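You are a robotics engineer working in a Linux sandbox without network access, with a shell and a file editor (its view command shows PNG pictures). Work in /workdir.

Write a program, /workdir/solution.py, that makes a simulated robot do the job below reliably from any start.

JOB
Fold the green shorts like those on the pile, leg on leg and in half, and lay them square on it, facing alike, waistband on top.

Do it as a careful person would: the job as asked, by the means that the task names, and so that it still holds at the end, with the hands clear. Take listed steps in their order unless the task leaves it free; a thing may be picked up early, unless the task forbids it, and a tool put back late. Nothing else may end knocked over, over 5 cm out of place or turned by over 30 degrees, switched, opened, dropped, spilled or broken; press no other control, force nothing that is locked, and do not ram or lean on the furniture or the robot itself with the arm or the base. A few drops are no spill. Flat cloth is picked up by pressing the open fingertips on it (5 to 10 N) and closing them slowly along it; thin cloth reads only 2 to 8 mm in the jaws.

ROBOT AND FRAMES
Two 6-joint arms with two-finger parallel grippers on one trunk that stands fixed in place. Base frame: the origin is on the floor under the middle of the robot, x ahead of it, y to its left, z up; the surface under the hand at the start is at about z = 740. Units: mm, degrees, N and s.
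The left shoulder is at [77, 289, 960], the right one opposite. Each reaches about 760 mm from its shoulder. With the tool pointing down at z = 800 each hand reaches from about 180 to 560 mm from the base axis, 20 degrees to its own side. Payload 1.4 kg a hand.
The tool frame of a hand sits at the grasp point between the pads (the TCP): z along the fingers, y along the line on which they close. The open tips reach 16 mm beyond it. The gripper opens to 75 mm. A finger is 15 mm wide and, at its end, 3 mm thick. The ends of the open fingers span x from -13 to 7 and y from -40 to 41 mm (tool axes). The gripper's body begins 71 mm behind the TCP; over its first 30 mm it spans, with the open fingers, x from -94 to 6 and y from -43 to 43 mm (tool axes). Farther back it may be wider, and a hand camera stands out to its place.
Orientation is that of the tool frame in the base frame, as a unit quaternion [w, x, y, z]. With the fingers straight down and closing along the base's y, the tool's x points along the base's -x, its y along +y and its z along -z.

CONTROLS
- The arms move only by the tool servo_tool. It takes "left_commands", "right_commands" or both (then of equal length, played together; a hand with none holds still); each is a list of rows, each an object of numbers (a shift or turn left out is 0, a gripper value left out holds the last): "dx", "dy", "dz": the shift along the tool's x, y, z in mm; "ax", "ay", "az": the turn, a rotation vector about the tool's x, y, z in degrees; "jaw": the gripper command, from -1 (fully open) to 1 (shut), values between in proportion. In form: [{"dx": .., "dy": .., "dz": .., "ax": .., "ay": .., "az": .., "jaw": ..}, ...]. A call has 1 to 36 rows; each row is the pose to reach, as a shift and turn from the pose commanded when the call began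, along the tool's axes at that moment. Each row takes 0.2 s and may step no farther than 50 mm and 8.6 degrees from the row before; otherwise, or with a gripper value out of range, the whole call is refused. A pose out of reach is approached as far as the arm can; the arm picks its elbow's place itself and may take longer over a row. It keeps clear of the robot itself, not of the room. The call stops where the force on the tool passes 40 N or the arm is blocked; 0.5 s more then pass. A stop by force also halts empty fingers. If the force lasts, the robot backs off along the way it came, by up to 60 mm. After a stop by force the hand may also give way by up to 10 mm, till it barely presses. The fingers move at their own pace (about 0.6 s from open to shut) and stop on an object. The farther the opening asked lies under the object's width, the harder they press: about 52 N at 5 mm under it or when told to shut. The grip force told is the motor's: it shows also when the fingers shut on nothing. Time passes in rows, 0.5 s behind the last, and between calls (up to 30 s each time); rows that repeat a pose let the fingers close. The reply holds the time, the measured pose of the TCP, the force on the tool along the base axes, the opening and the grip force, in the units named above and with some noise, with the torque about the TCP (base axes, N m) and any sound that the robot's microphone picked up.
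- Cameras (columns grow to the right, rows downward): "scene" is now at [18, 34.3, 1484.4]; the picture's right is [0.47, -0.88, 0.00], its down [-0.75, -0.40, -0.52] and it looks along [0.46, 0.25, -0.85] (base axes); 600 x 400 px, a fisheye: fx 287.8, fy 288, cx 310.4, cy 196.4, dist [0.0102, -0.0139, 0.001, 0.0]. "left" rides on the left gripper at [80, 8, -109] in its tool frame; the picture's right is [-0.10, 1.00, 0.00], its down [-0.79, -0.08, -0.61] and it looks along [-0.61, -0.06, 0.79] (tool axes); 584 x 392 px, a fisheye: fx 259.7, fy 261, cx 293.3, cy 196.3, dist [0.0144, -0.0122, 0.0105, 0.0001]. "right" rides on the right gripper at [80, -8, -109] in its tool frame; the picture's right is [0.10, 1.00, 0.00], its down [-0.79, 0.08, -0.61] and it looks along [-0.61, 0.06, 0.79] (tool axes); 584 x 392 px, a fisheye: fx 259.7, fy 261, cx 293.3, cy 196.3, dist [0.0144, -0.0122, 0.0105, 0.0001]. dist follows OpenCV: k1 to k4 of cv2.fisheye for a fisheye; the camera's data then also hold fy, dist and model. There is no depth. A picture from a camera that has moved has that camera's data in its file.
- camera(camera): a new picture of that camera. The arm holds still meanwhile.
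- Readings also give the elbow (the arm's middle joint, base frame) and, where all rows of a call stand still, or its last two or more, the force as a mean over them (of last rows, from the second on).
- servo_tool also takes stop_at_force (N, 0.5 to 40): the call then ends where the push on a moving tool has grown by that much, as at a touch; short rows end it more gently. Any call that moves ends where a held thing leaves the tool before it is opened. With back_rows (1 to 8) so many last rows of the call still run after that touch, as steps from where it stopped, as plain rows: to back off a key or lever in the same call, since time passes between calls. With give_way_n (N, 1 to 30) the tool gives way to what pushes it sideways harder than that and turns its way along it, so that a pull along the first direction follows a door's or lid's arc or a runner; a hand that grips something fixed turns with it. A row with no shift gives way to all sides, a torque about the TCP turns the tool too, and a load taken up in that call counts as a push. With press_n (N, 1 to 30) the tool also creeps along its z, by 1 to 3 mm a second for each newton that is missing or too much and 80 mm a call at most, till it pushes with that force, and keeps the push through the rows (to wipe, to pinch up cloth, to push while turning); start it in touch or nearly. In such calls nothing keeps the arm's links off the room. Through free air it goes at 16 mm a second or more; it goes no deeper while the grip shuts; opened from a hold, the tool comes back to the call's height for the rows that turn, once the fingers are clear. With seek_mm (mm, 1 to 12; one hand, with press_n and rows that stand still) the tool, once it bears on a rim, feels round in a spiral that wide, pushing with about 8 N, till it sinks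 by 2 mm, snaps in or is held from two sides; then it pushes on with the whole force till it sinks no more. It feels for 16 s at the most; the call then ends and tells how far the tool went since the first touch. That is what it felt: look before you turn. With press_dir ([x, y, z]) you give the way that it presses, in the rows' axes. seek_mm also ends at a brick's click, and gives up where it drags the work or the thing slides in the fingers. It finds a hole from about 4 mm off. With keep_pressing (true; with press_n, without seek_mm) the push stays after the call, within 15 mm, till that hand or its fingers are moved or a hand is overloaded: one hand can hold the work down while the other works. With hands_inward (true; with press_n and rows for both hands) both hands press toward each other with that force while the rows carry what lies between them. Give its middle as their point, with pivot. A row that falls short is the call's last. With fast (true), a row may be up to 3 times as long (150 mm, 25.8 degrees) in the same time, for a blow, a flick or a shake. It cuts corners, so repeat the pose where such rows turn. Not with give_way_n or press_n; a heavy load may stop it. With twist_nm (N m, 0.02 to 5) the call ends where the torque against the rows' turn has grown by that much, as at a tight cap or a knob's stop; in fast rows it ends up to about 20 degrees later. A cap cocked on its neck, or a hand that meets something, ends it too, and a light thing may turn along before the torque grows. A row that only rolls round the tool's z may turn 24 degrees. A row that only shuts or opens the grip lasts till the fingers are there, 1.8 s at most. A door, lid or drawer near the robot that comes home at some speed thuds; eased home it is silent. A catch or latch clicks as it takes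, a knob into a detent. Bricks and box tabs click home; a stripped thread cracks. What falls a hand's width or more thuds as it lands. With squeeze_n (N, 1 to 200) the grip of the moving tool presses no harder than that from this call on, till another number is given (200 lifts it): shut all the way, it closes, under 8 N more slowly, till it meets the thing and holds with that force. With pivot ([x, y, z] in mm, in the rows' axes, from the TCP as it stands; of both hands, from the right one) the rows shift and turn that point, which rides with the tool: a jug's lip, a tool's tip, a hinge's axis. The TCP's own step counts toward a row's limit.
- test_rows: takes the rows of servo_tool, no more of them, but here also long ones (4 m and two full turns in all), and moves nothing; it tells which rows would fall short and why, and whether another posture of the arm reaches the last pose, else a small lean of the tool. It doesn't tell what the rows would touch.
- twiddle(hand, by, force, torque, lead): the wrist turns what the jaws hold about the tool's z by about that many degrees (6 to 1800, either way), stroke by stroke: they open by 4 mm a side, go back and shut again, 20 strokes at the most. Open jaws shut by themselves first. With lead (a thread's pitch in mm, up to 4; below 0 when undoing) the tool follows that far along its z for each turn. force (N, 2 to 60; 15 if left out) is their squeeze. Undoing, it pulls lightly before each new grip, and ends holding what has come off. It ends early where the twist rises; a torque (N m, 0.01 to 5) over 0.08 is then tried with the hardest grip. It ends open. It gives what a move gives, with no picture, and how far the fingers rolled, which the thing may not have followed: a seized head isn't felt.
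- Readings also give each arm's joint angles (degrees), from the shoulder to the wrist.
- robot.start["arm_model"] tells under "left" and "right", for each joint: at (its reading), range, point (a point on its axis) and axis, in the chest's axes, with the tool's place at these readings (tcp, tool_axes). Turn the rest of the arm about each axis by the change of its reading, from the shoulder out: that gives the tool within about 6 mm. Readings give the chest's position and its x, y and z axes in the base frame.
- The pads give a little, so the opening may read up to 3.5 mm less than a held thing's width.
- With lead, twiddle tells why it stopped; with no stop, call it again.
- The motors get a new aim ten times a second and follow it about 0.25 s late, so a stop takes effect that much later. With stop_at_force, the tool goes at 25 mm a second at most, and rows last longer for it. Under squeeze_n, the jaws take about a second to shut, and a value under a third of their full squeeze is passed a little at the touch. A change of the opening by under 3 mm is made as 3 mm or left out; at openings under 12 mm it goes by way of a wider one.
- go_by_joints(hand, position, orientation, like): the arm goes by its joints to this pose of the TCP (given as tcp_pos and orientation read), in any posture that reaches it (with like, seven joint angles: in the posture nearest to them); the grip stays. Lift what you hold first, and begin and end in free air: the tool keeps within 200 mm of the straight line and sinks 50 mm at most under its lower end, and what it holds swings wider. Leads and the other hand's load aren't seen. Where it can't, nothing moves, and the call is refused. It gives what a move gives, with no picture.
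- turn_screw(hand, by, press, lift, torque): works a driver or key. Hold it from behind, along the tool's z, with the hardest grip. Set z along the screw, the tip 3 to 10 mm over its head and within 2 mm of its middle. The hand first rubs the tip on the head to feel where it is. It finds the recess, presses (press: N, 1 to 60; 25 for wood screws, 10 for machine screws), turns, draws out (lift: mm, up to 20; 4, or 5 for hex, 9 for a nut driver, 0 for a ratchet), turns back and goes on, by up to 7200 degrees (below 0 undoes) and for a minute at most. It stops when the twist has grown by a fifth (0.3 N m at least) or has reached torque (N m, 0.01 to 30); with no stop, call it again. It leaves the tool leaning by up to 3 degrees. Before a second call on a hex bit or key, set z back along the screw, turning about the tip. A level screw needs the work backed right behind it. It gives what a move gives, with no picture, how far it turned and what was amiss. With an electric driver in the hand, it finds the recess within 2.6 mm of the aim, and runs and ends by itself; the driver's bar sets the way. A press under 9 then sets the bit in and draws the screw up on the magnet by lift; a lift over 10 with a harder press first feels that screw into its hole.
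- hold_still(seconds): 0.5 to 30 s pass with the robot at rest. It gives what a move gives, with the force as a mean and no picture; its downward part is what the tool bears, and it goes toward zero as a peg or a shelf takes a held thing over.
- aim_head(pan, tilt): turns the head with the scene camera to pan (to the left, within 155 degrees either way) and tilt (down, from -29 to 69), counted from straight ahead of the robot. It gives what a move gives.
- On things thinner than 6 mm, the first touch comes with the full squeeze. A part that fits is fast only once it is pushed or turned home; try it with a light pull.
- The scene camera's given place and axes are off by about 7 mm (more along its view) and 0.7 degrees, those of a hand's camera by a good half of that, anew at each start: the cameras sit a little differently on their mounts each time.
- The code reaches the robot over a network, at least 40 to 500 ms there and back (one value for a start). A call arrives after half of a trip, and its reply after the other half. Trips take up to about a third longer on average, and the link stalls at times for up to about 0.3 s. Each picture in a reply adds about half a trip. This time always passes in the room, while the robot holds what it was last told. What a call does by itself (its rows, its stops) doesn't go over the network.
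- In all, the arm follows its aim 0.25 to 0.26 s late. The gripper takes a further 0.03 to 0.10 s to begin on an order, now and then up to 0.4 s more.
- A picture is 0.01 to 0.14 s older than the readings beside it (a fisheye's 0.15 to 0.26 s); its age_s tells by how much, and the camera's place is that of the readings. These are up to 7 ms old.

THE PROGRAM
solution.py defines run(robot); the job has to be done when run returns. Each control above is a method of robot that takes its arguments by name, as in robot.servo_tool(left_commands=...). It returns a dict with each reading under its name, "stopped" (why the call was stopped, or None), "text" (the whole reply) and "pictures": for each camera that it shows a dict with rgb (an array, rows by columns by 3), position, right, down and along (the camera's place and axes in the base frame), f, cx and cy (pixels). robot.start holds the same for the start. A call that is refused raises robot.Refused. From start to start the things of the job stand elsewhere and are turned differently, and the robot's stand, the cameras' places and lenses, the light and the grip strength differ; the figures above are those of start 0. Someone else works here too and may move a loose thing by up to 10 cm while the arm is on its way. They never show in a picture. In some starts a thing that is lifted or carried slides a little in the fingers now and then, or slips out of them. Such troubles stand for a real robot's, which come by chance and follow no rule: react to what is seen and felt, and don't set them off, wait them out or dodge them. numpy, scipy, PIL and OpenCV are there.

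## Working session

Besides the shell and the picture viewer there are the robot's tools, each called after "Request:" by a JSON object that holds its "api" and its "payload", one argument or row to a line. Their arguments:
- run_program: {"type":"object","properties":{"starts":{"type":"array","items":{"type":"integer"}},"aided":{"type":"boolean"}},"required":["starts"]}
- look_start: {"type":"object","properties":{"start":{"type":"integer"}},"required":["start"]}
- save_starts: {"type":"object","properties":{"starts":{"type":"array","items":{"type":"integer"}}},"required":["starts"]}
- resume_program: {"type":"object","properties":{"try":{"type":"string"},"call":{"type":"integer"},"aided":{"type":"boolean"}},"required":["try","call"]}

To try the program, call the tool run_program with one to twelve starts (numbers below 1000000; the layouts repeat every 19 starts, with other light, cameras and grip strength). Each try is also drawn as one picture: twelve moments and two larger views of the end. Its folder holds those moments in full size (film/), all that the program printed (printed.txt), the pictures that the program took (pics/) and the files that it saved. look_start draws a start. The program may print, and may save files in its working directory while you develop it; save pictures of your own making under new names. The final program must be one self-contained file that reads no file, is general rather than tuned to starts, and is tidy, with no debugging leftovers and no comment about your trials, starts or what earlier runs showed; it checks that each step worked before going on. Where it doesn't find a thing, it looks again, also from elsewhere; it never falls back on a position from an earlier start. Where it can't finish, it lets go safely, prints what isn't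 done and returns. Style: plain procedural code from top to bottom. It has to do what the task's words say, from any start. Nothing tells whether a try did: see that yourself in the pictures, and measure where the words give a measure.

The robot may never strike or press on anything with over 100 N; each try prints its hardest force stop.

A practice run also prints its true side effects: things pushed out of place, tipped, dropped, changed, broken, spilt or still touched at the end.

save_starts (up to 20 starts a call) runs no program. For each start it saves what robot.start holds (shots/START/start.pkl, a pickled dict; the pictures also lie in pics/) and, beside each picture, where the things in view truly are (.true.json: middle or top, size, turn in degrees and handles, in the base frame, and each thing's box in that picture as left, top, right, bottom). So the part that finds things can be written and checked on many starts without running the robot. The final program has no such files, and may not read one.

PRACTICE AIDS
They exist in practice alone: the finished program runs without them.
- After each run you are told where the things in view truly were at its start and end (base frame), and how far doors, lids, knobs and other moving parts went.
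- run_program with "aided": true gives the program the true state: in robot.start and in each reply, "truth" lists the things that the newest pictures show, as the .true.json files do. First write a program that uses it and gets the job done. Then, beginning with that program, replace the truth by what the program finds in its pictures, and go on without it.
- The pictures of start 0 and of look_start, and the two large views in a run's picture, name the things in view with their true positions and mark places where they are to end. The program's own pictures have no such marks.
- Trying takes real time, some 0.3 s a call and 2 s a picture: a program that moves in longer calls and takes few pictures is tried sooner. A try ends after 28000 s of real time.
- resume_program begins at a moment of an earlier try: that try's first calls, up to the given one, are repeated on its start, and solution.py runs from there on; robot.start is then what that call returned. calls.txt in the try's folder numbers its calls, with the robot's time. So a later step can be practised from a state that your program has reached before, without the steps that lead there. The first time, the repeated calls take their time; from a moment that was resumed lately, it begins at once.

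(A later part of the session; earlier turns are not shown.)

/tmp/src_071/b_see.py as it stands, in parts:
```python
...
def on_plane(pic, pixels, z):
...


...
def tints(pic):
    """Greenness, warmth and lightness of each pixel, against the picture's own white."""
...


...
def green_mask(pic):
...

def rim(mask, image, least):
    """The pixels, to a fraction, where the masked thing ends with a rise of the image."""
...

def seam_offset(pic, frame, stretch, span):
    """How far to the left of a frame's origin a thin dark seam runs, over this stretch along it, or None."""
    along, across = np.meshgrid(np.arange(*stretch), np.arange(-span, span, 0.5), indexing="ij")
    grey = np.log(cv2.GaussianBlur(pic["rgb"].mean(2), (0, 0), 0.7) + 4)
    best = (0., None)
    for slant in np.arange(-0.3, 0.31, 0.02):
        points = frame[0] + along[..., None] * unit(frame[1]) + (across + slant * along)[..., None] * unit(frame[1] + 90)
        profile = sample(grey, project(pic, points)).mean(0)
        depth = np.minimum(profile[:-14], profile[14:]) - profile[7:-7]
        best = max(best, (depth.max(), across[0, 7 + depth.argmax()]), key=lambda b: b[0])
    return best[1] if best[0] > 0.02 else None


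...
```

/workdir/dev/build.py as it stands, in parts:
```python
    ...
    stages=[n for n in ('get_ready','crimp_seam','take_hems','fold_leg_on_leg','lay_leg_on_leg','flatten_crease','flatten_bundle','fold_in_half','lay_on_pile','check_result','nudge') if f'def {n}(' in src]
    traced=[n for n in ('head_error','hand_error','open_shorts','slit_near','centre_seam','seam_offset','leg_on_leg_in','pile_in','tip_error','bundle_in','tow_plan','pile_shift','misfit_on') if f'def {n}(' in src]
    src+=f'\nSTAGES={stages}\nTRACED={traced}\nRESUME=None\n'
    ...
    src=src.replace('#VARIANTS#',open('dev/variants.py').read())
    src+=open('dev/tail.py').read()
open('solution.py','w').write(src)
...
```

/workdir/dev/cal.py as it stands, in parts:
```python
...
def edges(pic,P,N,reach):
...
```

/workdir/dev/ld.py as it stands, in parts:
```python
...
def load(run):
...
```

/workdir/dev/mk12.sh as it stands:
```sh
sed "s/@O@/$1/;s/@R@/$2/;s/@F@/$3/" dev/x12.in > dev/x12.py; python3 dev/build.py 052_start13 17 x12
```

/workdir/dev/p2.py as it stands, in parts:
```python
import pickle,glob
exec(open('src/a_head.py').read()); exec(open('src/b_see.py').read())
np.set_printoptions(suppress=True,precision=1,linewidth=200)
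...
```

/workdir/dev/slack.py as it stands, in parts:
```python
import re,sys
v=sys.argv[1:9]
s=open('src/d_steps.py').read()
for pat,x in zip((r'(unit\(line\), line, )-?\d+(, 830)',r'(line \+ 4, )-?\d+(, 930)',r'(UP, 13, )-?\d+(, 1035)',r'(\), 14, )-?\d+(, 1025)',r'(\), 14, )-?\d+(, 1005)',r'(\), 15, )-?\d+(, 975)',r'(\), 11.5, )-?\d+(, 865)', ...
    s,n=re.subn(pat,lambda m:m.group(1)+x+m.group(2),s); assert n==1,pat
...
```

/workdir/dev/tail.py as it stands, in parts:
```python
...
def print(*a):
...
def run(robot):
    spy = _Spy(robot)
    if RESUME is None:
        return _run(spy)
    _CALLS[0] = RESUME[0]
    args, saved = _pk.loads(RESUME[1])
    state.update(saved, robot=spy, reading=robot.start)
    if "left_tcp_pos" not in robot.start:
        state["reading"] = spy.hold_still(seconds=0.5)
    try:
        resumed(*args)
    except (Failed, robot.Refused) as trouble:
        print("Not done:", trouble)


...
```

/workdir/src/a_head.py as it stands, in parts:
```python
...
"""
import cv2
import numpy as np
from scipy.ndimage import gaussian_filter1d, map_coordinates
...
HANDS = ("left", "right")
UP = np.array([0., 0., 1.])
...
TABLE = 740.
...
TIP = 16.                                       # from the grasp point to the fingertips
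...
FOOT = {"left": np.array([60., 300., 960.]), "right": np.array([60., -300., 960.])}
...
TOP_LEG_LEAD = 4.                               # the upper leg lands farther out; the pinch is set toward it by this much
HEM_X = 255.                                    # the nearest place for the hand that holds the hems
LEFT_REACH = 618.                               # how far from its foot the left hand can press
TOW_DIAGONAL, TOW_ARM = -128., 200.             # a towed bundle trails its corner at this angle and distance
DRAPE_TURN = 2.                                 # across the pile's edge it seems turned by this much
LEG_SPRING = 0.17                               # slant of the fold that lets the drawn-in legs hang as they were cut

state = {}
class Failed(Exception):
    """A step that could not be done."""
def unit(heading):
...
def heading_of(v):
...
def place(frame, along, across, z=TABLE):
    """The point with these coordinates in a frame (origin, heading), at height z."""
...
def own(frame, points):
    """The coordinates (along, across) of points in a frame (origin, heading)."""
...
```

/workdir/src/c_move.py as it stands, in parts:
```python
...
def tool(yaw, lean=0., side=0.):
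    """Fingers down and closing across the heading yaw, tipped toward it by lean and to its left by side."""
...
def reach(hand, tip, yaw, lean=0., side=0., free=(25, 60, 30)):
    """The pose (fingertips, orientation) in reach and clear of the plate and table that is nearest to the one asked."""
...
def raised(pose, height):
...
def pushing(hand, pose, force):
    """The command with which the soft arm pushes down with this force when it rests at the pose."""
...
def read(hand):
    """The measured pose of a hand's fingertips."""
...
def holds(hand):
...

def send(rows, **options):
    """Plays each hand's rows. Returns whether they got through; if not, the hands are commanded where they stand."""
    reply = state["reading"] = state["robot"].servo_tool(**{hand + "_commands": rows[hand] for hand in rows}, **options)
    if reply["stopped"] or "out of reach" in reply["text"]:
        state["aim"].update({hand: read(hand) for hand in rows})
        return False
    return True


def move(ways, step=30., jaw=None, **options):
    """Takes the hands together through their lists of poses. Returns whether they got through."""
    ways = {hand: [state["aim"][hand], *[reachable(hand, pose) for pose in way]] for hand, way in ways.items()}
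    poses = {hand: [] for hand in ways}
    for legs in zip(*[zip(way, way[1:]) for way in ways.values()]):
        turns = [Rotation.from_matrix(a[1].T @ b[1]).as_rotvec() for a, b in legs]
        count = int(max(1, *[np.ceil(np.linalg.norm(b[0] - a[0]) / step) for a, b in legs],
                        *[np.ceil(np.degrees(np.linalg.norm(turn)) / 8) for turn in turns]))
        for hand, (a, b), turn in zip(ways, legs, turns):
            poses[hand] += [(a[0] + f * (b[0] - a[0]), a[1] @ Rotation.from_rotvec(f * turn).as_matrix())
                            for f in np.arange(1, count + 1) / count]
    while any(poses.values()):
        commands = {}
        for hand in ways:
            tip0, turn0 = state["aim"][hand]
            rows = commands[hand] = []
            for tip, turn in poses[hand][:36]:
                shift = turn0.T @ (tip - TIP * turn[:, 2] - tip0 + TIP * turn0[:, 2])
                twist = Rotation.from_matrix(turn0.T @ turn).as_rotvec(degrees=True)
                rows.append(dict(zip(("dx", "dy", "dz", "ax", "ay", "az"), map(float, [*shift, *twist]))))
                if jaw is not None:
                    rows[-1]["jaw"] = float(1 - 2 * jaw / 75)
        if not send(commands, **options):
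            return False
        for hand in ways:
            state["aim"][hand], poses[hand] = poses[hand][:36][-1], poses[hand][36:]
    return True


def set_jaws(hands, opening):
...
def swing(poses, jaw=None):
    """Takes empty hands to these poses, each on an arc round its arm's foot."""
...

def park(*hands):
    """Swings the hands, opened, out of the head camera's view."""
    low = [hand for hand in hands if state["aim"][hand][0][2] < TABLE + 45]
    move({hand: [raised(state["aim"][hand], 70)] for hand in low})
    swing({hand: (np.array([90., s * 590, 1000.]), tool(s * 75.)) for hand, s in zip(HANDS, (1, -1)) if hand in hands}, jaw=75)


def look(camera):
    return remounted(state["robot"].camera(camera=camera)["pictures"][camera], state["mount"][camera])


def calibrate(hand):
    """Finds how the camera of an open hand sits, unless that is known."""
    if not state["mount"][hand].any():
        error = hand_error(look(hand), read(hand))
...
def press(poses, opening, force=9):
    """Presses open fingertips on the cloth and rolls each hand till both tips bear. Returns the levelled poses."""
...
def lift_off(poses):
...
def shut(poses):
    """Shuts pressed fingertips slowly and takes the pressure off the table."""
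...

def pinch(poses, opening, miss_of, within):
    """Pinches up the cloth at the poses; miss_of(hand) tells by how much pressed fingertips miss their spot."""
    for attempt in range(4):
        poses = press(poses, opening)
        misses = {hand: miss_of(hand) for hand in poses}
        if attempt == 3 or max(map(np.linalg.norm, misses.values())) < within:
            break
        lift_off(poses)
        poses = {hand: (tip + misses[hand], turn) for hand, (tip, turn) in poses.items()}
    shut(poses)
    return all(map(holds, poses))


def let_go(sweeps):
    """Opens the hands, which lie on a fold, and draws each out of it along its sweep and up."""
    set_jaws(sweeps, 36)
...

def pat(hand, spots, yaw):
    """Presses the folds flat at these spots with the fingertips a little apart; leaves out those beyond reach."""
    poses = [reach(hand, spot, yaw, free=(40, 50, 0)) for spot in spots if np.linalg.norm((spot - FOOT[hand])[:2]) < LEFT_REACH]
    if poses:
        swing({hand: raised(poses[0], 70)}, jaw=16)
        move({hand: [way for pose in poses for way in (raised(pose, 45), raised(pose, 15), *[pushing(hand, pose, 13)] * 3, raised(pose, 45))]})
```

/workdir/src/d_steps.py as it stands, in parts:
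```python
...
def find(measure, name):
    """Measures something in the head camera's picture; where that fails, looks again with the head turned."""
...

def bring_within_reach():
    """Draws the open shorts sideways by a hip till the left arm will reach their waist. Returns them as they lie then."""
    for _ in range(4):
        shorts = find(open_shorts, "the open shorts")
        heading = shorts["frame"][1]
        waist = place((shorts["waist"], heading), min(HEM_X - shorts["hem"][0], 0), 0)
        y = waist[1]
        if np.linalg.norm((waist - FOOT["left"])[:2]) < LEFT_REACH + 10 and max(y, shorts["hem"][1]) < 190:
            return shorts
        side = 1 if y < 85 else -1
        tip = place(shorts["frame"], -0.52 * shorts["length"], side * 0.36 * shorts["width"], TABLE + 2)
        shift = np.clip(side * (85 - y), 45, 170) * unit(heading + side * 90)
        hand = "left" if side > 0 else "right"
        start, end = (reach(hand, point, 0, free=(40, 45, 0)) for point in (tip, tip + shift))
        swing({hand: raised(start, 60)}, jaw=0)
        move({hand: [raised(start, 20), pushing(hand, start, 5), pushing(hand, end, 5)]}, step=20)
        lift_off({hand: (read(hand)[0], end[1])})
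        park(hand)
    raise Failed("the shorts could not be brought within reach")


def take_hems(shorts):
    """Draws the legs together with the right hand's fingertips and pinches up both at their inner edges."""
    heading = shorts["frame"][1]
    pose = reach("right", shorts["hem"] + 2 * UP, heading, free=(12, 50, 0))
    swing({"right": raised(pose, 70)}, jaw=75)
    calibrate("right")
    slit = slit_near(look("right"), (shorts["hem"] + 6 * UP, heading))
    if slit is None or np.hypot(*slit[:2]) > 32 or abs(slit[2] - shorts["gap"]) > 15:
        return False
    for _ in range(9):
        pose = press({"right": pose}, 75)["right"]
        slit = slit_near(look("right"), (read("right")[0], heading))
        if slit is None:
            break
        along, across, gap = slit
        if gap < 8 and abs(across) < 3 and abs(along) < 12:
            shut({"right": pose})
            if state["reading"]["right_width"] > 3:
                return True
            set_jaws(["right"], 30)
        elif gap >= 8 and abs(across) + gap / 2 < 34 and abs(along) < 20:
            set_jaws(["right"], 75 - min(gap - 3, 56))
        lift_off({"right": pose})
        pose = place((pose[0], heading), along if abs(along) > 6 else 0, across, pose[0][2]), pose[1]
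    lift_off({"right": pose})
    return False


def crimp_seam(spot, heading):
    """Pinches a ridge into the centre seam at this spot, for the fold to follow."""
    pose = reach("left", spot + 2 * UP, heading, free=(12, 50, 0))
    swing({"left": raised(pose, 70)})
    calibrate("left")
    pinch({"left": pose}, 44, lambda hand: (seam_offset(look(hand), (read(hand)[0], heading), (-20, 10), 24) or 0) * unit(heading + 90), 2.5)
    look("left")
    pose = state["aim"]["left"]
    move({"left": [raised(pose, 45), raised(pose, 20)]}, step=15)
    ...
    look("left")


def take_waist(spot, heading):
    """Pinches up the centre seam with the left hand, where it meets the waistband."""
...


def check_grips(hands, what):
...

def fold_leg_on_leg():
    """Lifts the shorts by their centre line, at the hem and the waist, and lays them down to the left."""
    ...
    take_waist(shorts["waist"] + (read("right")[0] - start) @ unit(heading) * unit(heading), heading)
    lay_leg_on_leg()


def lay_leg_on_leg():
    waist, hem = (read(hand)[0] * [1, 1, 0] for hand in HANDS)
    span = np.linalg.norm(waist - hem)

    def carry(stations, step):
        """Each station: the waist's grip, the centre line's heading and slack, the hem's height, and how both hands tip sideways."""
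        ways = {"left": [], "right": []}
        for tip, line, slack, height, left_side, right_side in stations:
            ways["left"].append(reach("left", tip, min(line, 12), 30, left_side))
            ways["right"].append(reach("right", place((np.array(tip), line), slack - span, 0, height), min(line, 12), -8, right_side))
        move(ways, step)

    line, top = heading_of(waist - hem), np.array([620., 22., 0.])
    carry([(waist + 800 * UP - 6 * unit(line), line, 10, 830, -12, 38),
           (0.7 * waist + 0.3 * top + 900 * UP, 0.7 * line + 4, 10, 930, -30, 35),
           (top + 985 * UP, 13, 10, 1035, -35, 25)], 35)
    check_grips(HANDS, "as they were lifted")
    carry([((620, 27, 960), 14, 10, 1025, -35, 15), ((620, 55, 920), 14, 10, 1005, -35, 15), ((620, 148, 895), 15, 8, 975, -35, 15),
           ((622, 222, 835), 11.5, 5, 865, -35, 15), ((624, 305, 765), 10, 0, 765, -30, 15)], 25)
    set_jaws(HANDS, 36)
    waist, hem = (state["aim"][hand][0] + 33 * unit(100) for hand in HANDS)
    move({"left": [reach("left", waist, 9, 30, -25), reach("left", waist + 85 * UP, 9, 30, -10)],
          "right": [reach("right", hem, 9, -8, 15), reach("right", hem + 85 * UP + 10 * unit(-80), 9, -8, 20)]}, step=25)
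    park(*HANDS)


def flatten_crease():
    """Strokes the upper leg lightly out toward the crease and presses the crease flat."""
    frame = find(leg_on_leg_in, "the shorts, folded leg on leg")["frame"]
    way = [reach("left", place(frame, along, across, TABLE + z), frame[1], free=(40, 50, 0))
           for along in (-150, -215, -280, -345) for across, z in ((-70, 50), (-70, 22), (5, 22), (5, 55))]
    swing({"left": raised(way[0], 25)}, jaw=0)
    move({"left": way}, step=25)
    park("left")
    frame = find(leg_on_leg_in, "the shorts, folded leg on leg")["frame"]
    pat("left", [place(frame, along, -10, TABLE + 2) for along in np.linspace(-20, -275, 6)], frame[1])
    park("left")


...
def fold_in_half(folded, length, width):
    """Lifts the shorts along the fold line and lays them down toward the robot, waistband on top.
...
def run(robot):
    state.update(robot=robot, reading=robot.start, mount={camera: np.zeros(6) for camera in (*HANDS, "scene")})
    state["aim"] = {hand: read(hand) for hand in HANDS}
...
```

View /workdir/dev/a.png

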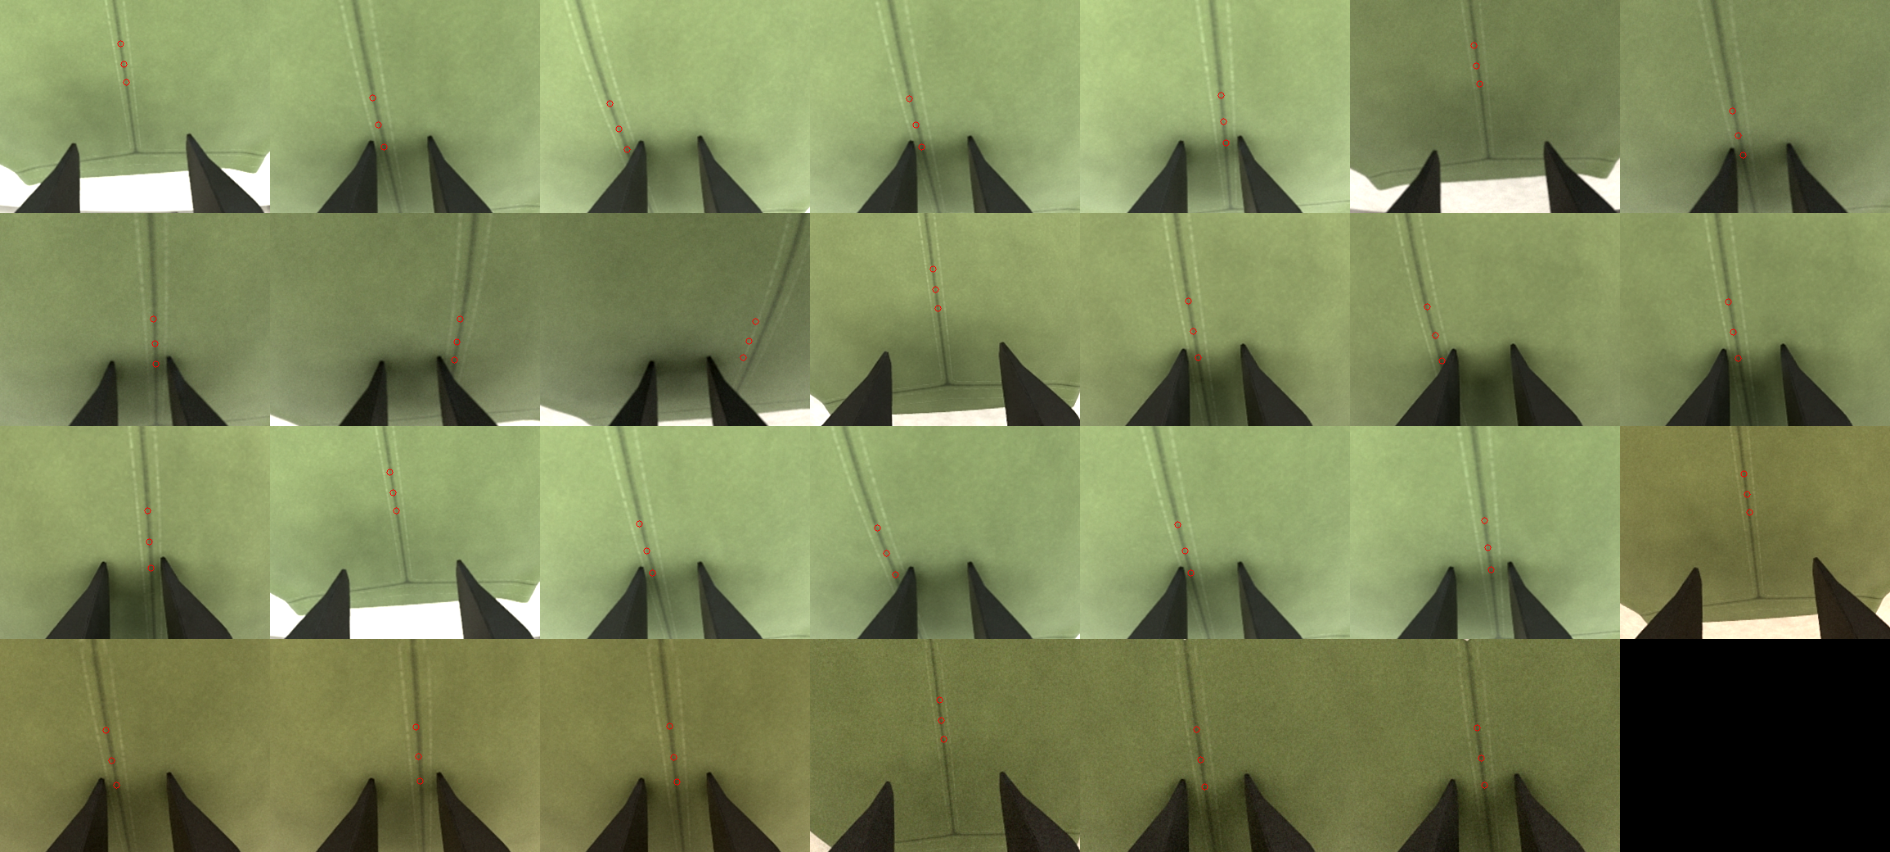

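```bash
cd /workdir; cp -r src /tmp/src_083; python3 - <<'E'
import re
def cut(s,name,new):
    a=s.index(f'def {name}('); m=re.search(r'\n\n\n(def |# ---)',s[a:]); b=a+m.start() if m else len(s.rstrip('\n'))
    return s[:a]+new.strip('\n')+s[b:] if new else s[:a]+s[b+3:]
s=open('src/a_head.py').read()
s=s.replace('import cv2\n','import re\n\nimport cv2\n')
s=s.replace('''HEM_X = 255.                                    # the nearest place for the hand that holds the hems
''','''CRIMP = 200.                                    # how far below the waist the centre seam is crimped
HEM_X, TUG = 255., 35.                          # the held hems are drawn back to this x, and by this much at least
''')
open('src/a_head.py','w').write(s)

s=open('src/b_see.py').read()
s=s.replace('''def seam_offset(''','''def hem_edges(pic, frame):
    """How far ahead of a frame's origin the left and the right hem lie; nan for one that isn't seen."""
    along, across = own(frame, on_plane(pic, rim(green_mask(pic), -tints(pic)[0], 0.2), TABLE + 6))
    hems = [along[(abs(across - side) < 28) & (abs(along + TUG) < 60)] for side in (70, -70)]
    return np.array([np.median(hem) if len(hem) > 5 else np.nan for hem in hems])


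def seam_offset(''')
open('src/b_see.py','w').write(s)

s=open('src/c_move.py').read()
s=cut(s,'send','''
def send(rows, **options):
    """Plays each hand's rows. Returns whether they all ran; if not, the hands go on from where they stand."""
    reply = state["reading"] = state["robot"].servo_tool(**{hand + "_commands": rows[hand] for hand in rows}, **options)
    if reply["stopped"] or "out of reach" in reply["text"]:
        state["aim"].update({hand: read(hand) for hand in rows})
        state["adrift"] |= set() if reply["stopped"] else set(rows)
        return False
    return True
''')
s=s.replace('''    """Takes the hands together through their lists of poses. Returns whether they got through."""''',
'''    """Takes the hands together through their lists of poses, past any out of reach. Returns whether they got to the end."""''')
s=s.replace('''        if not send(commands, **options):
            return False
''','''        if not send(commands, **options):
            row = re.search(r"row (\\d+)[^\\n]*(short by|left the tool)", state["reading"]["text"])
            rest = {hand: poses[hand][int(row[1]):] if row else [] for hand in ways}
            return any(rest.values()) and move(rest, step, jaw, **options)
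''')
s=cut(s,'park','''
def park(*hands):
    """Swings the hands, opened, out of the head camera's view. An arm that has fallen short is set there anew."""
    low = [hand for hand in hands if state["aim"][hand][0][2] < TABLE + 45]
    move({hand: [raised(state["aim"][hand], 70)] for hand in low})
    poses = {hand: (np.array([90., s * 590, 1000.]), tool(s * 75.)) for hand, s in zip(HANDS, (1, -1)) if hand in hands}
    swing(poses, jaw=75)
    for hand in state["adrift"] & set(hands):
        tip, turn = poses[hand]
        state["reading"] = state["robot"].go_by_joints(
            hand=hand, position=(tip - TIP * turn[:, 2]).tolist(), orientation=np.roll(Rotation.from_matrix(turn).as_quat(), 1).tolist(),
            like=list(state["reading"][hand + "_joint angles"]))
        state["adrift"].remove(hand)
''')
s=cut(s,'pinch','''
def pinch(poses, opening, miss_of, within):
    """Pinches up the cloth at the poses; miss_of(hand) tells by how much pressed fingertips miss their spot."""
    for attempt in range(6):
        poses = press(poses, opening)
        misses = {hand: miss_of(hand) for hand in poses}
        if attempt >= 3 or max(map(np.linalg.norm, misses.values())) < within:
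            shut(poses)
            if all(map(holds, poses)):
                return True
            reopen(poses, opening)
        lift_off(poses)
        poses = {hand: (tip + misses[hand], turn) for hand, (tip, turn) in poses.items()}
    return False
''')
s=s.replace('''def pinch(''','''def reopen(poses, opening):
    """Undoes a pinch: presses down again and opens the fingertips along the cloth."""
    move({hand: [pushing(hand, pose, 9)] for hand, pose in poses.items()}, step=15)
    set_jaws(poses, opening)


def pinch(''')
s=s.replace('''def pat(''','''def draw(hand, spot, shift, yaw, opening):
    """Presses the fingertips lightly on the cloth and draws it along the table."""
    start, end = (reach(hand, point, yaw, free=(40, 45, 0)) for point in (spot, spot + shift))
    swing({hand: raised(start, 60)}, jaw=opening)
    move({hand: [raised(start, 20), pushing(hand, start, 5), pushing(hand, end, 5)]}, step=18)
    lift_off({hand: (read(hand)[0], end[1])})


def pat(''')
open('src/c_move.py','w').write(s)

s=open('src/d_steps.py').read()
s=cut(s,'bring_within_reach','''
def bring_within_reach():
    """Draws the open shorts sideways by a hip till the left arm will reach their waist. Returns them as they lie then."""
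    for _ in range(4):
        shorts = find(open_shorts, "the open shorts")
        heading = shorts["frame"][1]
        waist = place((shorts["waist"], heading), min(HEM_X - shorts["hem"][0], -TUG), 0)
        y = waist[1]
        if np.linalg.norm((waist - FOOT["left"])[:2]) < LEFT_REACH + 10 and max(y, shorts["hem"][1]) < 190:
            return shorts
        hand, side = ("left", 1) if y < 85 else ("right", -1)
        hip = place(shorts["frame"], -0.52 * shorts["length"], side * 0.36 * shorts["width"], TABLE + 2)
        draw(hand, hip, np.clip(side * (85 - y), 45, 170) * unit(heading + side * 90), 0, 0)
        park(hand)
    raise Failed("the shorts could not be brought within reach")


def crimp_seam(shorts):
    """Pinches a ridge into the centre seam above the crotch, for the fold to follow. Returns whether it did."""
    heading = shorts["frame"][1]

    def seam():
        return seam_offset(look("left"), (place((read("left")[0], heading), 0, 0, TABLE + 4), heading), (-55, -14), 50)

    pose = reach("left", place(shorts["frame"], -CRIMP, 0, TABLE + 2), heading, free=(12, 50, 0))
    swing({"left": raised(pose, 70)}, jaw=75)
    calibrate("left")
    offset = seam()
    if offset is None or abs(offset) > 28:
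        return False
    pose = pose[0] + (offset - 4) * unit(heading + 90), pose[1]
    if not pinch({"left": pose}, 40, lambda hand: (seam() or 0) * unit(heading + 90), 3):
        return False
    set_jaws(["left"], 20)
    move({"left": [raised(state["aim"]["left"], 80)]})
    park("left")
    return True


def both_legs_follow(pose, heading):
    """Lifts the pinched hems and tugs them back; a leg that isn't held stays behind. In that case goes back down."""
    before = hem_edges(look("right"), (read("right")[0], heading))
    way = [reach("right", place((pose[0], heading), along, 0, TABLE + 45), heading, -5, side) for along, side in ((0, 10), (-TUG, 38))]
    move({"right": way}, step=25)
    if holds("right") and not (hem_edges(look("right"), (read("right")[0], heading)) - before > 0.55 * TUG).any():
        return True
    move({"right": [way[0], pose]}, step=25)
    return False
''')
a=s.index('def crimp_seam(spot, heading)'); b=s.index('def take_waist(')
s=s[:a]+s[b:]
s=s.replace('''            if state["reading"]["right_width"] > 3:
                return True
            set_jaws(["right"], 30)
''','''            if state["reading"]["right_width"] > 3 and both_legs_follow(pose, heading):
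                return True
            reopen({"right": pose}, 75)
''')
s=s.replace('''and pinches up both at their inner edges."""''','''and pinches up both at their inner edges. Returns whether it did."""''')
s=cut(s,'fold_leg_on_leg','''
def persist(step, failure):
    """Tries a step on the open shorts, each time after a new look with the hands clear. Returns the shorts as last seen."""
    for _ in range(3):
        shorts = bring_within_reach()
        if step(shorts):
            return shorts
        park(*HANDS)
    raise Failed(failure)


def fold_leg_on_leg():
    """Takes the shorts by their centre line, at the hems and the waist, and lays them leg on leg."""
    persist(crimp_seam, "the centre seam could not be crimped")
    shorts = persist(take_hems, "the hems could not be pinched up")
    heading, tip = shorts["frame"][1], state["aim"]["right"][0]
    if tip[0] > HEM_X:
        move({"right": [reach("right", place((tip, heading), HEM_X - tip[0], 0, tip[2]), heading, -5, 38)]}, step=25)
    take_waist(place((shorts["waist"], heading), own((shorts["hem"], heading), read("right")[0])[0], 0), heading)
    lay_leg_on_leg()
''')
s=cut(s,'lay_leg_on_leg','''
def lay_leg_on_leg():
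    """Lifts the held shorts till their halves hang together, and lays them down to the left, trailing all the way."""
    waist, hem = (read(hand)[0] * [1, 1, 0] for hand in HANDS)
    span = np.linalg.norm(waist - hem)

    def carry(stations, step):
        """Each station: the waist's grip, the centre line's heading and slack, the hem's height, and how both hands tip sideways."""
        ways = {"left": [], "right": []}
        for tip, line, slack, height, left_side, right_side in stations:
            ways["left"].append(reach("left", tip, min(line, 12), 30, left_side))
            ways["right"].append(reach("right", place((np.array(tip), line), slack - span, 0, height), min(line, 12), -8, right_side))
        move(ways, step)

    line, top = heading_of(waist - hem), np.array([604., -10., 0.])
    carry([(waist + 800 * UP - 6 * unit(line), line, 16, 830, -12, 38),
           (0.7 * waist + 0.3 * top + 900 * UP, 0.7 * line + 6, 16, 930, -30, 35),
           (top + 985 * UP, 18, 16, 1035, -35, 25)], 35)
    check_grips(HANDS, "as they were lifted")
    carry([((604, -8, 932), 18, 16, 992, -35, 15), ((610, 80, 892), 16, 15, 942, -35, 15), ((616, 153, 860), 14, 14, 900, -35, 15),
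           ((620, 203, 835), 12.5, 12, 865, -35, 15), ((623, 275, 790), 11, 9, 805, -35, 15), ((624, 305, 765), 10, 6, 765, -30, 15)], 25)
    set_jaws(HANDS, 36)
    waist, hem = (state["aim"][hand][0] + 33 * unit(100) for hand in HANDS)
    move({"left": [reach("left", waist, 9, 30, -25), reach("left", waist + 85 * UP, 9, 30, -10)],
          "right": [reach("right", hem, 9, -8, 15), reach("right", hem + 85 * UP + 10 * unit(-80), 9, -8, 20)]}, step=25)
    park(*HANDS)
''')
s=cut(s,'flatten_crease','''
def flatten_crease():
    """Draws the slack out of the crease on either side of the crotch, and pats the crease flat."""
    frame = find(leg_on_leg_in, "the shorts, folded leg on leg")["frame"]
    for along, across in ((-330, -22), (-230, -5)):
        draw("left", place(frame, along, across, TABLE + 3), 30 * unit(frame[1] + 90), frame[1] - 90, 30)
    park("left")
    frame = find(leg_on_leg_in, "the shorts, folded leg on leg")["frame"]
    spots = [(along, -10) for along in np.linspace(-20, -275, 6)] + [(-370, -40), (-425, -52)]
    pat("left", [place(frame, *spot, TABLE + 2) for spot in spots], frame[1])
    park("left")
''')
s=s.replace('''    state.update(robot=robot, reading=robot.start, mount=''','''    state.update(robot=robot, reading=robot.start, adrift=set(), mount=''')
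open('src/d_steps.py','w').write(s)
s=open('dev/build.py').read()
s=s.replace("'slit_near',","'slit_near','hem_edges',")
open('dev/build.py','w').write(s)
s=open('dev/tail.py').read()
s=s.replace('    state.update(saved, robot=spy','    state.update({"adrift": set(), **saved}, robot=spy')
open('dev/tail.py','w').write(s)
E
sed -n '/^def fold_in_half/,/^def bundle_in/p' src/d_steps.py | head -20; cat dev/x3.py; python3 -c "
import pickle;d=pickle.load(open('shots/0/start.pkl','rb'));print([k for k in d])"; sed -n '/===== fold_in_half/,/===== flatten_bundle/p' runs/052_start1/log.txt | grep -v "TRUTH fol" | cut -c1-210 | head -50
```

```text
def fold_in_half(folded, length, width):
    """Lifts the shorts along the fold line and lays them down toward the robot, waistband on top.

    The right hand keeps its hold on the fold.
    """
    frame, heading = folded["frame"], folded["frame"][1]
    along, across = own(frame, folded["outline"])
    edges = across[abs(along + length) < 25]
    slant = LEG_SPRING + np.clip((width - folded["width"]) / (2 * (folded["length"] - length)), -0.04, 0.06)
    spots = {hand: place(frame, -length + slant * (c + 130), c, TABLE + 4)
             for hand, c in zip(HANDS, (np.percentile(edges, 80) - 28, np.percentile(edges, 20) + 34))}
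    poses, errors = {}, {}
    for hand, lean in (("left", 18), ("right", -18)):
        pose = reach(hand, spots[hand], heading - 90, lean, free=(12, 50, 0))
        swing({hand: raised(pose, 110)})
        move({hand: [raised(pose, 80)]}, jaw=70)
        error = tip_error(look(hand), read(hand)[0], folded["outline"])
        errors[hand] = np.zeros(3) if error is None else error[:3]
        poses[hand] = pose[0] - errors[hand] * [1, 1, 0], pose[1]

def resumed(*a):
    flatten_crease(294)
    folded = find(leg_on_leg_in, "the shorts, folded leg on leg")
    pile = find(pile_in, "the pile")
    fold_in_half(folded, pile["length"] - 18, pile["width"])
    lay_on_pile(pile)
    look("scene")
['stopped', 'text', 'clock', 'left_tcp_pos', 'left_orientation', 'left_force', 'left_moment', 'left_width', 'left_grip_force', 'left_joint angles', 'left_elbow', 'right_tcp_pos', 'right_orientation', 'right_force', 'right_moment', 'right_width', 'right_grip_force', 'right_joint angles', 'right_elbow', 'chest position', 'chest axes', 'head pan, tilt', 'pictures', 'arm_model']
===== fold_in_half after call 55
  56 servo t=115.5 [6s] L [434 276 857] [-84  18   0] F=[-2  0  0] M=-0.02 w=74.6 g=0  
  57 servo t=116.9 [1s] L [435 276 829] [-84  18   1] F=[0 0 1] M=0.05 w=69.6 g=0  
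  58 look#13 left
      tip_error [8.3, -0.4, 2.8, 0.6, 0.2, -1.1]
  59 servo t=122.8 [8s] R [420  56 858] [-78 -33   1] F=[2 1 0] M=0.01 w=75.0 g=0  
  60 servo t=123.6 [1s] R [421  57 832] [-78 -33   1] F=[0 0 1] M=0.01 w=70.0 g=0  
  61 look#14 right
      tip_error [-2.8, -2.4, -7.0, -3.8, -0.2, 2.3]
  62 servo t=125.1 [2s] L [428 278 777] [-85  18   1] F=[0 2 1] M=0.04 w=69.6 g=0 | R [419  62 774] [-78 -33   0] F=[-2 -1  1] M=0.00 w=70.0 g=0  
  63 servo t=127.0 [14s] L [418 277 744] [-84  17  -1] F=[-1  1  8] M=-0.23 w=69.5 g=0 | R [419  59 751] [-79 -32   0] F=[-2 -4 15] M=-0.08 w=69.8 g=0  
  64 servo t=127.8 [9s] L [417 277 743] [-84  17   0] F=[ 1  1 11] M=0.22 w=69.6 g=0 | R [419  59 752] [-79 -32  -1] F=[-4 -3 13] M=-0.10 w=69.8 g=0  
  65 servo t=128.6 [7s] L [417 277 743] [-84  17   0] F=[-2  0  9] M=0.08 w=69.6 g=0 | R [419  59 752] [-79 -32  -1] F=[-4 -3 14] M=-0.16 w=69.8 g=0  
  66 servo t=129.8 [11s] L [421 275 773] [-84  17   1] F=[ 0  1 -1] M=-0.03 w=69.6 g=0 | R [415  60 769] [-79 -34  -1] F=[ 2  2 -2] M=-0.02 w=70.0 g=0  
  67 servo t=130.9 [4s] L [435 274 774] [-84  18   2] F=[-1  1 -1] M=-0.01 w=69.6 g=0 | R [420  62 770] [-79 -33   0] F=[-3  0  0] M=-0.00 w=70.0 g=0  
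  68 servo t=132.9 [17s] L [423 274 743] [-84  17  -1] F=[-1  0 10] M=0.06 w=69.6 g=0 | R [420  59 751] [-79 -32  -1] F=[-5 -4 15] M=-0.19 w=69.8 g=0  
  69 servo t=138.6 [53s] L [428 273 745] [-84  18   0] F=[-2  1 10] M=0.08 w=8.9 g=22 | R [428  65 753] [-78 -34   1] F=[ 1  1 10] M=0.06 w=8.9 g=32  
  70 servo t=139.8 [11s] L [429 273 746] [-84  18   0] F=[0 0 4] M=0.03 w=8.8 g=22 | R [429  67 758] [-78 -35   1] F=[0 0 2] M=0.02 w=8.8 g=32  
  71 servo t=144.1 [33s] L [ 566  146 1037] [-73  12  33] F=[-4  2 -4] M=0.06 w=7.7 g=17 | R [ 631  -58 1041] [-71   5  43] F=[-5 -2 -3] M=0.00 w=7.8 g=27  
  72 servo t=149.7 [54s] L [272  49 777] [-73  21  12] F=[ 1 -2  0] M=-0.07 w=7.7 g=16 | R [ 332 -148  775] [-71  -5  11] F=[0 1 1] M=0.01 w=7.6 g=27  
  73 servo t=150.8 [24s] L [270  53 776] [-73  20  11] F=[0 0 2] M=-0.03 w=35.8 g=0  
  74 servo t=152.2 [22s] L [235  65 853] [-72  17   9] F=[ 0  1 -2] M=0.01 w=35.8 g=0  
  75 servo t=157.6 [52s] L [  89  590 1000] [75  0  0] F=[-1 -4 -1] M=-0.03 w=74.7 g=0  
===== lay_on_pile after call 75
  76 look#15 scene
        TRUTH green shorts {'centre': [381, -22, 751], 'top_z': 804, 'own_corners': [[505, -157, 754], [466, -191, 742], [543, -17, 770], [543, -2, 745]], 'neck': [475, 159, 757]}
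      bundle_in {'frame': [[466.1, 161.8, 0.0], 24.0], 'length': 261.4}
      plan from [[332.6, -150.3, 0.0], 24.0, [287.6, -712.9, 0.0], 8.5] dist 795 end [[287.8, -713.3, 0.0], 8.7]
  77 servo t=161.0 [26s] R [ 527 -256  833] [-17   0  24] F=[-5  0 -1] M=0.04 w=7.5 g=25  
  78 look#16 scene
        TRUTH green shorts {'centre': [466, -146, 761], 'top_z': 861, 'own_corners': [[649, -152, 754], [651, -203, 743], [574, -25, 765], [561, -15, 745]], 'neck': [396, 42, 757]}
      bundle_in {'frame': [[389.5, 42.3, 0.0], 71.3], 'length': 258.3}
      plan from [[527.3, -256.4, 0.0], 71.3, [297.2, -707.1, 0.0], 8.5] dist 584 end [[297.3, -707.6, 0.0], 8.7]
  79 servo t=163.8 [19s] R [ 567 -399  820] [-30   6  25] F=[1 0 0] M=-0.00 w=7.5 g=26  
  80 look#17 scene
        TRUTH green shorts {'centre': [531, -266, 757], 'top_z': 846, 'own_corners': [[710, -308, 754], [706, -352, 742], [661, -170, 766], [650, -157, 745]], 'neck': [502, -67, 758]}
        TRUTH radio {'centre': [787, -752, 836], 'yaw': -98}
      bundle_in {'frame': [[494.6, -64.4, 0.0], 58.8], 'length': 263.0}
      plan from [[567.3, -398.5, 0.0], 58.8, [289.1, -717.4, 0.0], 8.5] dist 429 end [[289.4, -717.9, 0.0], 8.7]
  81 servo t=166.7 [21s] R [ 483 -481  833] [-58  -2  25] F=[ 2 -2 -1] M=-0.03 w=7.5 g=26  
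  82 look#18 scene
        TRUTH green shorts {'centre': [508, -348, 760], 'top_z': 857, 'own_corners': [[644, -470, 753], [618, -506, 742], [667, -323, 765], [663, -307, 744]], 'neck': [573, -159, 758]}
      bundle_in {'frame': [[564.0, -154.2, 0.0], 31.7], 'length': 252.8}
      plan from [[483.4, -481.0, 0.0], 31.7, [296.8, -716.6, 0.0], 8.5] dist 302 end [[297.1, -716.9, 0.0], 8.7]
  83 servo t=169.0 [30s] R [ 420 -544  833] [-71  -1  25] F=[ 2 -1  0] M=-0.01 w=7.5 g=26  
  84 look#19 scene
        TRUTH green shorts {'centre': [478, -412, 765], 'top_z': 857, 'own_corners': [[585, -555, 753], [560, -575, 742], [639, -424, 764], [637, -406, 744]], 'neck': [582, -242, 759]}
        TRUTH radio volume knob {'centre': [729, -796, 796]}
        TRUTH radio tuning knob {'centre': [722, -842, 796]}
      bundle_in {'frame': [[571.6, -235.8, 0.0], 19.6], 'length': 252.9}
```

```bash
cd /workdir; python3 - <<'E'
s=open('src/d_steps.py').read()
s=s.replace('''    slant = LEG_SPRING + np.clip((width - folded["width"]) / (2 * (folded["length"] - length)), -0.04, 0.06)
''','')
s=s.replace('-length + slant * (c + 130)','-length + FOLD_SLANT * (c + 130)')
s=s.replace('def fold_in_half(folded, length, width):','def fold_in_half(folded, length):')
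s=s.replace('fold_in_half(folded, pile["length"] - 18, pile["width"])','fold_in_half(folded, pile["length"] - FOLD_ROLL)')
open('src/d_steps.py','w').write(s)
s=open('src/a_head.py').read()
s=s.replace('''LEG_SPRING = 0.17                               # slant of the fold that lets the drawn-in legs hang as they were cut
''','''FOLD_SLANT, FOLD_ROLL = 0.08, 12.               # slant of the pinched line, and the length that the fold gains as it rolls out
''')
open('src/a_head.py','w').write(s)
E
cat > dev/y4.py <<'E'
import os
_START = int(re.search(r"start(\d+)", os.getcwd()).group(1))
#VARIANTS#
globals().update(VARIANTS.get(_START, {}))
_get_ready = get_ready
def get_ready():
    print("V", VARIANTS.get(_START, {}))
    _get_ready()
E
cat > dev/variants.py <<'E'
VARIANTS = {1: dict(FOLD_SLANT=0.03), 6: dict(FOLD_SLANT=0.07), 9: dict(FOLD_SLANT=0.11), 10: dict(FOLD_SLANT=0.07)}
E
python3 dev/build.py y4
```

```text
(no output)
```

Request:
{"api": "run_program", "payload": {
  "starts": [1,6,9,10],
  "aided": true
}}

```text
start 1: the program ran to its end; ended at 270 s after 143 calls; force stops 0; side effects: none; picture: runs/084_start1/film.png
truly, at the start (base frame, mm): green shorts middle [528.0, -65.0, 743.0], its own corners (two of the hem, then the upper outer ends) [[272.0, 237.0, 746.0], [309.0, -396.0, 747.0], [781.0, -249.0, 747.0], [757.0, 143.0, 751.0]], the middle of its top edge [770.0, -51.0, 742.0], 100% lying open; folded beige shorts middle [385.0, -619.0, 764.0], turned -82.0 degrees; folded blue shorts middle [379.0, -616.0, 748.0], turned -84.0 degrees
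truly, at the end (base frame, mm): green shorts middle [354.0, -610.0, 781.0], its own corners (two of the hem, then the upper outer ends) [[432.0, -771.0, 788.0], [426.0, -770.0, 772.0], [505.0, -661.0, 805.0], [514.0, -636.0, 776.0]], the middle of its top edge [500.0, -477.0, 784.0], 31% lying open; folded beige shorts middle [385.0, -619.0, 764.0], turned -82.0 degrees; folded blue shorts middle [379.0, -616.0, 748.0], turned -84.0 degrees
truly, parts that move: radio volume knob turns from 0 (shut) to 270 (open) degrees: 0 at the start, 0 to 0 on the way, 0 at the end; radio tuning knob turns from 0 (shut) to 270 (open) degrees: 0 at the start, 0 to 0 on the way, 0 at the end

start 6: the program ran to its end; ended at 292 s after 137 calls; force stops 1, the hardest at 40 N; side effects: none; picture: runs/084_start6/film.png
truly, at the start (base frame, mm): green shorts middle [460.0, 23.0, 743.0], its own corners (two of the hem, then the upper outer ends) [[205.0, 326.0, 746.0], [240.0, -307.0, 746.0], [712.0, -162.0, 747.0], [690.0, 230.0, 751.0]], the middle of its top edge [702.0, 36.0, 742.0], 100% lying open; folded beige shorts middle [395.0, -586.0, 764.0], turned -104.0 degrees; folded blue shorts middle [394.0, -575.0, 748.0], turned -107.0 degrees
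truly, at the end (base frame, mm): green shorts middle [375.0, -595.0, 780.0], its own corners (two of the hem, then the upper outer ends) [[408.0, -767.0, 771.0], [382.0, -771.0, 741.0], [482.0, -716.0, 786.0], [519.0, -669.0, 777.0]], the middle of its top edge [553.0, -540.0, 791.0], 33% lying open; folded beige shorts middle [395.0, -586.0, 764.0], turned -104.0 degrees; folded blue shorts middle [394.0, -575.0, 748.0], turned -107.0 degrees
truly, parts that move: radio volume knob turns from 0 (shut) to 270 (open) degrees: 0 at the start, 0 to 0 on the way, 0 at the end; radio tuning knob turns from 0 (shut) to 270 (open) degrees: 0 at the start, 0 to 0 on the way, 0 at the end

start 9: the program ran to its end; ended at 273 s after 143 calls; force stops 0; side effects: none; picture: runs/084_start9/film.png
truly, at the start (base frame, mm): green shorts middle [459.0, -46.0, 743.0], its own corners (two of the hem, then the upper outer ends) [[257.0, 295.0, 746.0], [188.0, -335.0, 746.0], [678.0, -269.0, 747.0], [720.0, 122.0, 751.0]], the middle of its top edge [700.0, -72.0, 742.0], 100% lying open
truly, at the end (base frame, mm): green shorts middle [411.0, -729.0, 780.0], its own corners (two of the hem, then the upper outer ends) [[516.0, -883.0, 746.0], [490.0, -868.0, 749.0], [581.0, -721.0, 779.0], [563.0, -716.0, 750.0]], the middle of its top edge [510.0, -546.0, 762.0], 33% lying open; folded beige shorts middle [405.0, -728.0, 764.0], turned -64.0 degrees; folded blue shorts middle [387.0, -715.0, 748.0], turned -67.0 degrees
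truly, parts that move: radio volume knob turns from 0 (shut) to 270 (open) degrees: 0 at the start, 0 to 0 on the way, 0 at the end; radio tuning knob turns from 0 (shut) to 270 (open) degrees: 0 at the start, 0 to 0 on the way, 0 at the end

start 10: the program crashed; ended at 1008 s after 1055 calls; force stops 0; side effects: porch shorts is still touched; picture: runs/084_start10/film.png
truly, at the start (base frame, mm): green shorts middle [490.0, -35.0, 743.0], its own corners (two of the hem, then the upper outer ends) [[199.0, 234.0, 746.0], [313.0, -390.0, 746.0], [763.0, -187.0, 747.0], [692.0, 199.0, 751.0]], the middle of its top edge [728.0, 8.0, 742.0], 100% lying open
truly, at the end (base frame, mm): green shorts middle [424.0, 14.0, 745.0], its own corners (two of the hem, then the upper outer ends) [[117.0, 161.0, 750.0], [213.0, -258.0, 748.0], [686.0, -128.0, 745.0], [599.0, 251.0, 751.0]], the middle of its top edge [670.0, 70.0, 742.0], 87% lying open
nd(commands, **options):
           ~~~~^^^^^^^^^^^^^^^^^^^^^
  File "solution.py", line 397, in send
    reply = state["reading"] = state["robot"].servo_tool(**{hand + "_commands": rows[hand] for hand in rows}, **options)
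                               ~~~~~~~~~~~~~~~~~~~~~~~~~^^^^^^^^^^^^^^^^^^^^^^^^^^^^^^^^^^^^^^^^^^^^^^^^^^^^^^^^^^^^^^^^
  File "solution.py", line 967, in call
    out.append(f"{h[0].upper()} {p.round().astype(int)} {e.round().astype(int)} F={np.round(r[h+'_force']).astype(int)} M={R[:,0] @ r[h+'_moment']:.2f} w={r[h+'_width']} g={r[h+'_grip_force']:.0f}")
                                ^^^^^^^^^^^^^^^^^^^^^^^
    return array2string(a, max_line_width, precision, suppress_small, ' ', "")
    return _array2string(a, options, separator, prefix)
    return f(self, *args, **kwargs)
    format_function = _get_format_function(data, **options)
    return formatdict['int']()
           ~~~~~~~~~~~~~~~~~^^
    'int': lambda: IntegerFormat(data, sign),
                   ~~~~~~~~~~~~~^^^^^^^^^^^^
    data_max = np.max(data)
    return _wrapreduction(a, np.maximum, 'max', axis, None, out,
                          keepdims=keepdims, initial=initial, where=where)
RecursionError: maximum recursion depth exceeded
```

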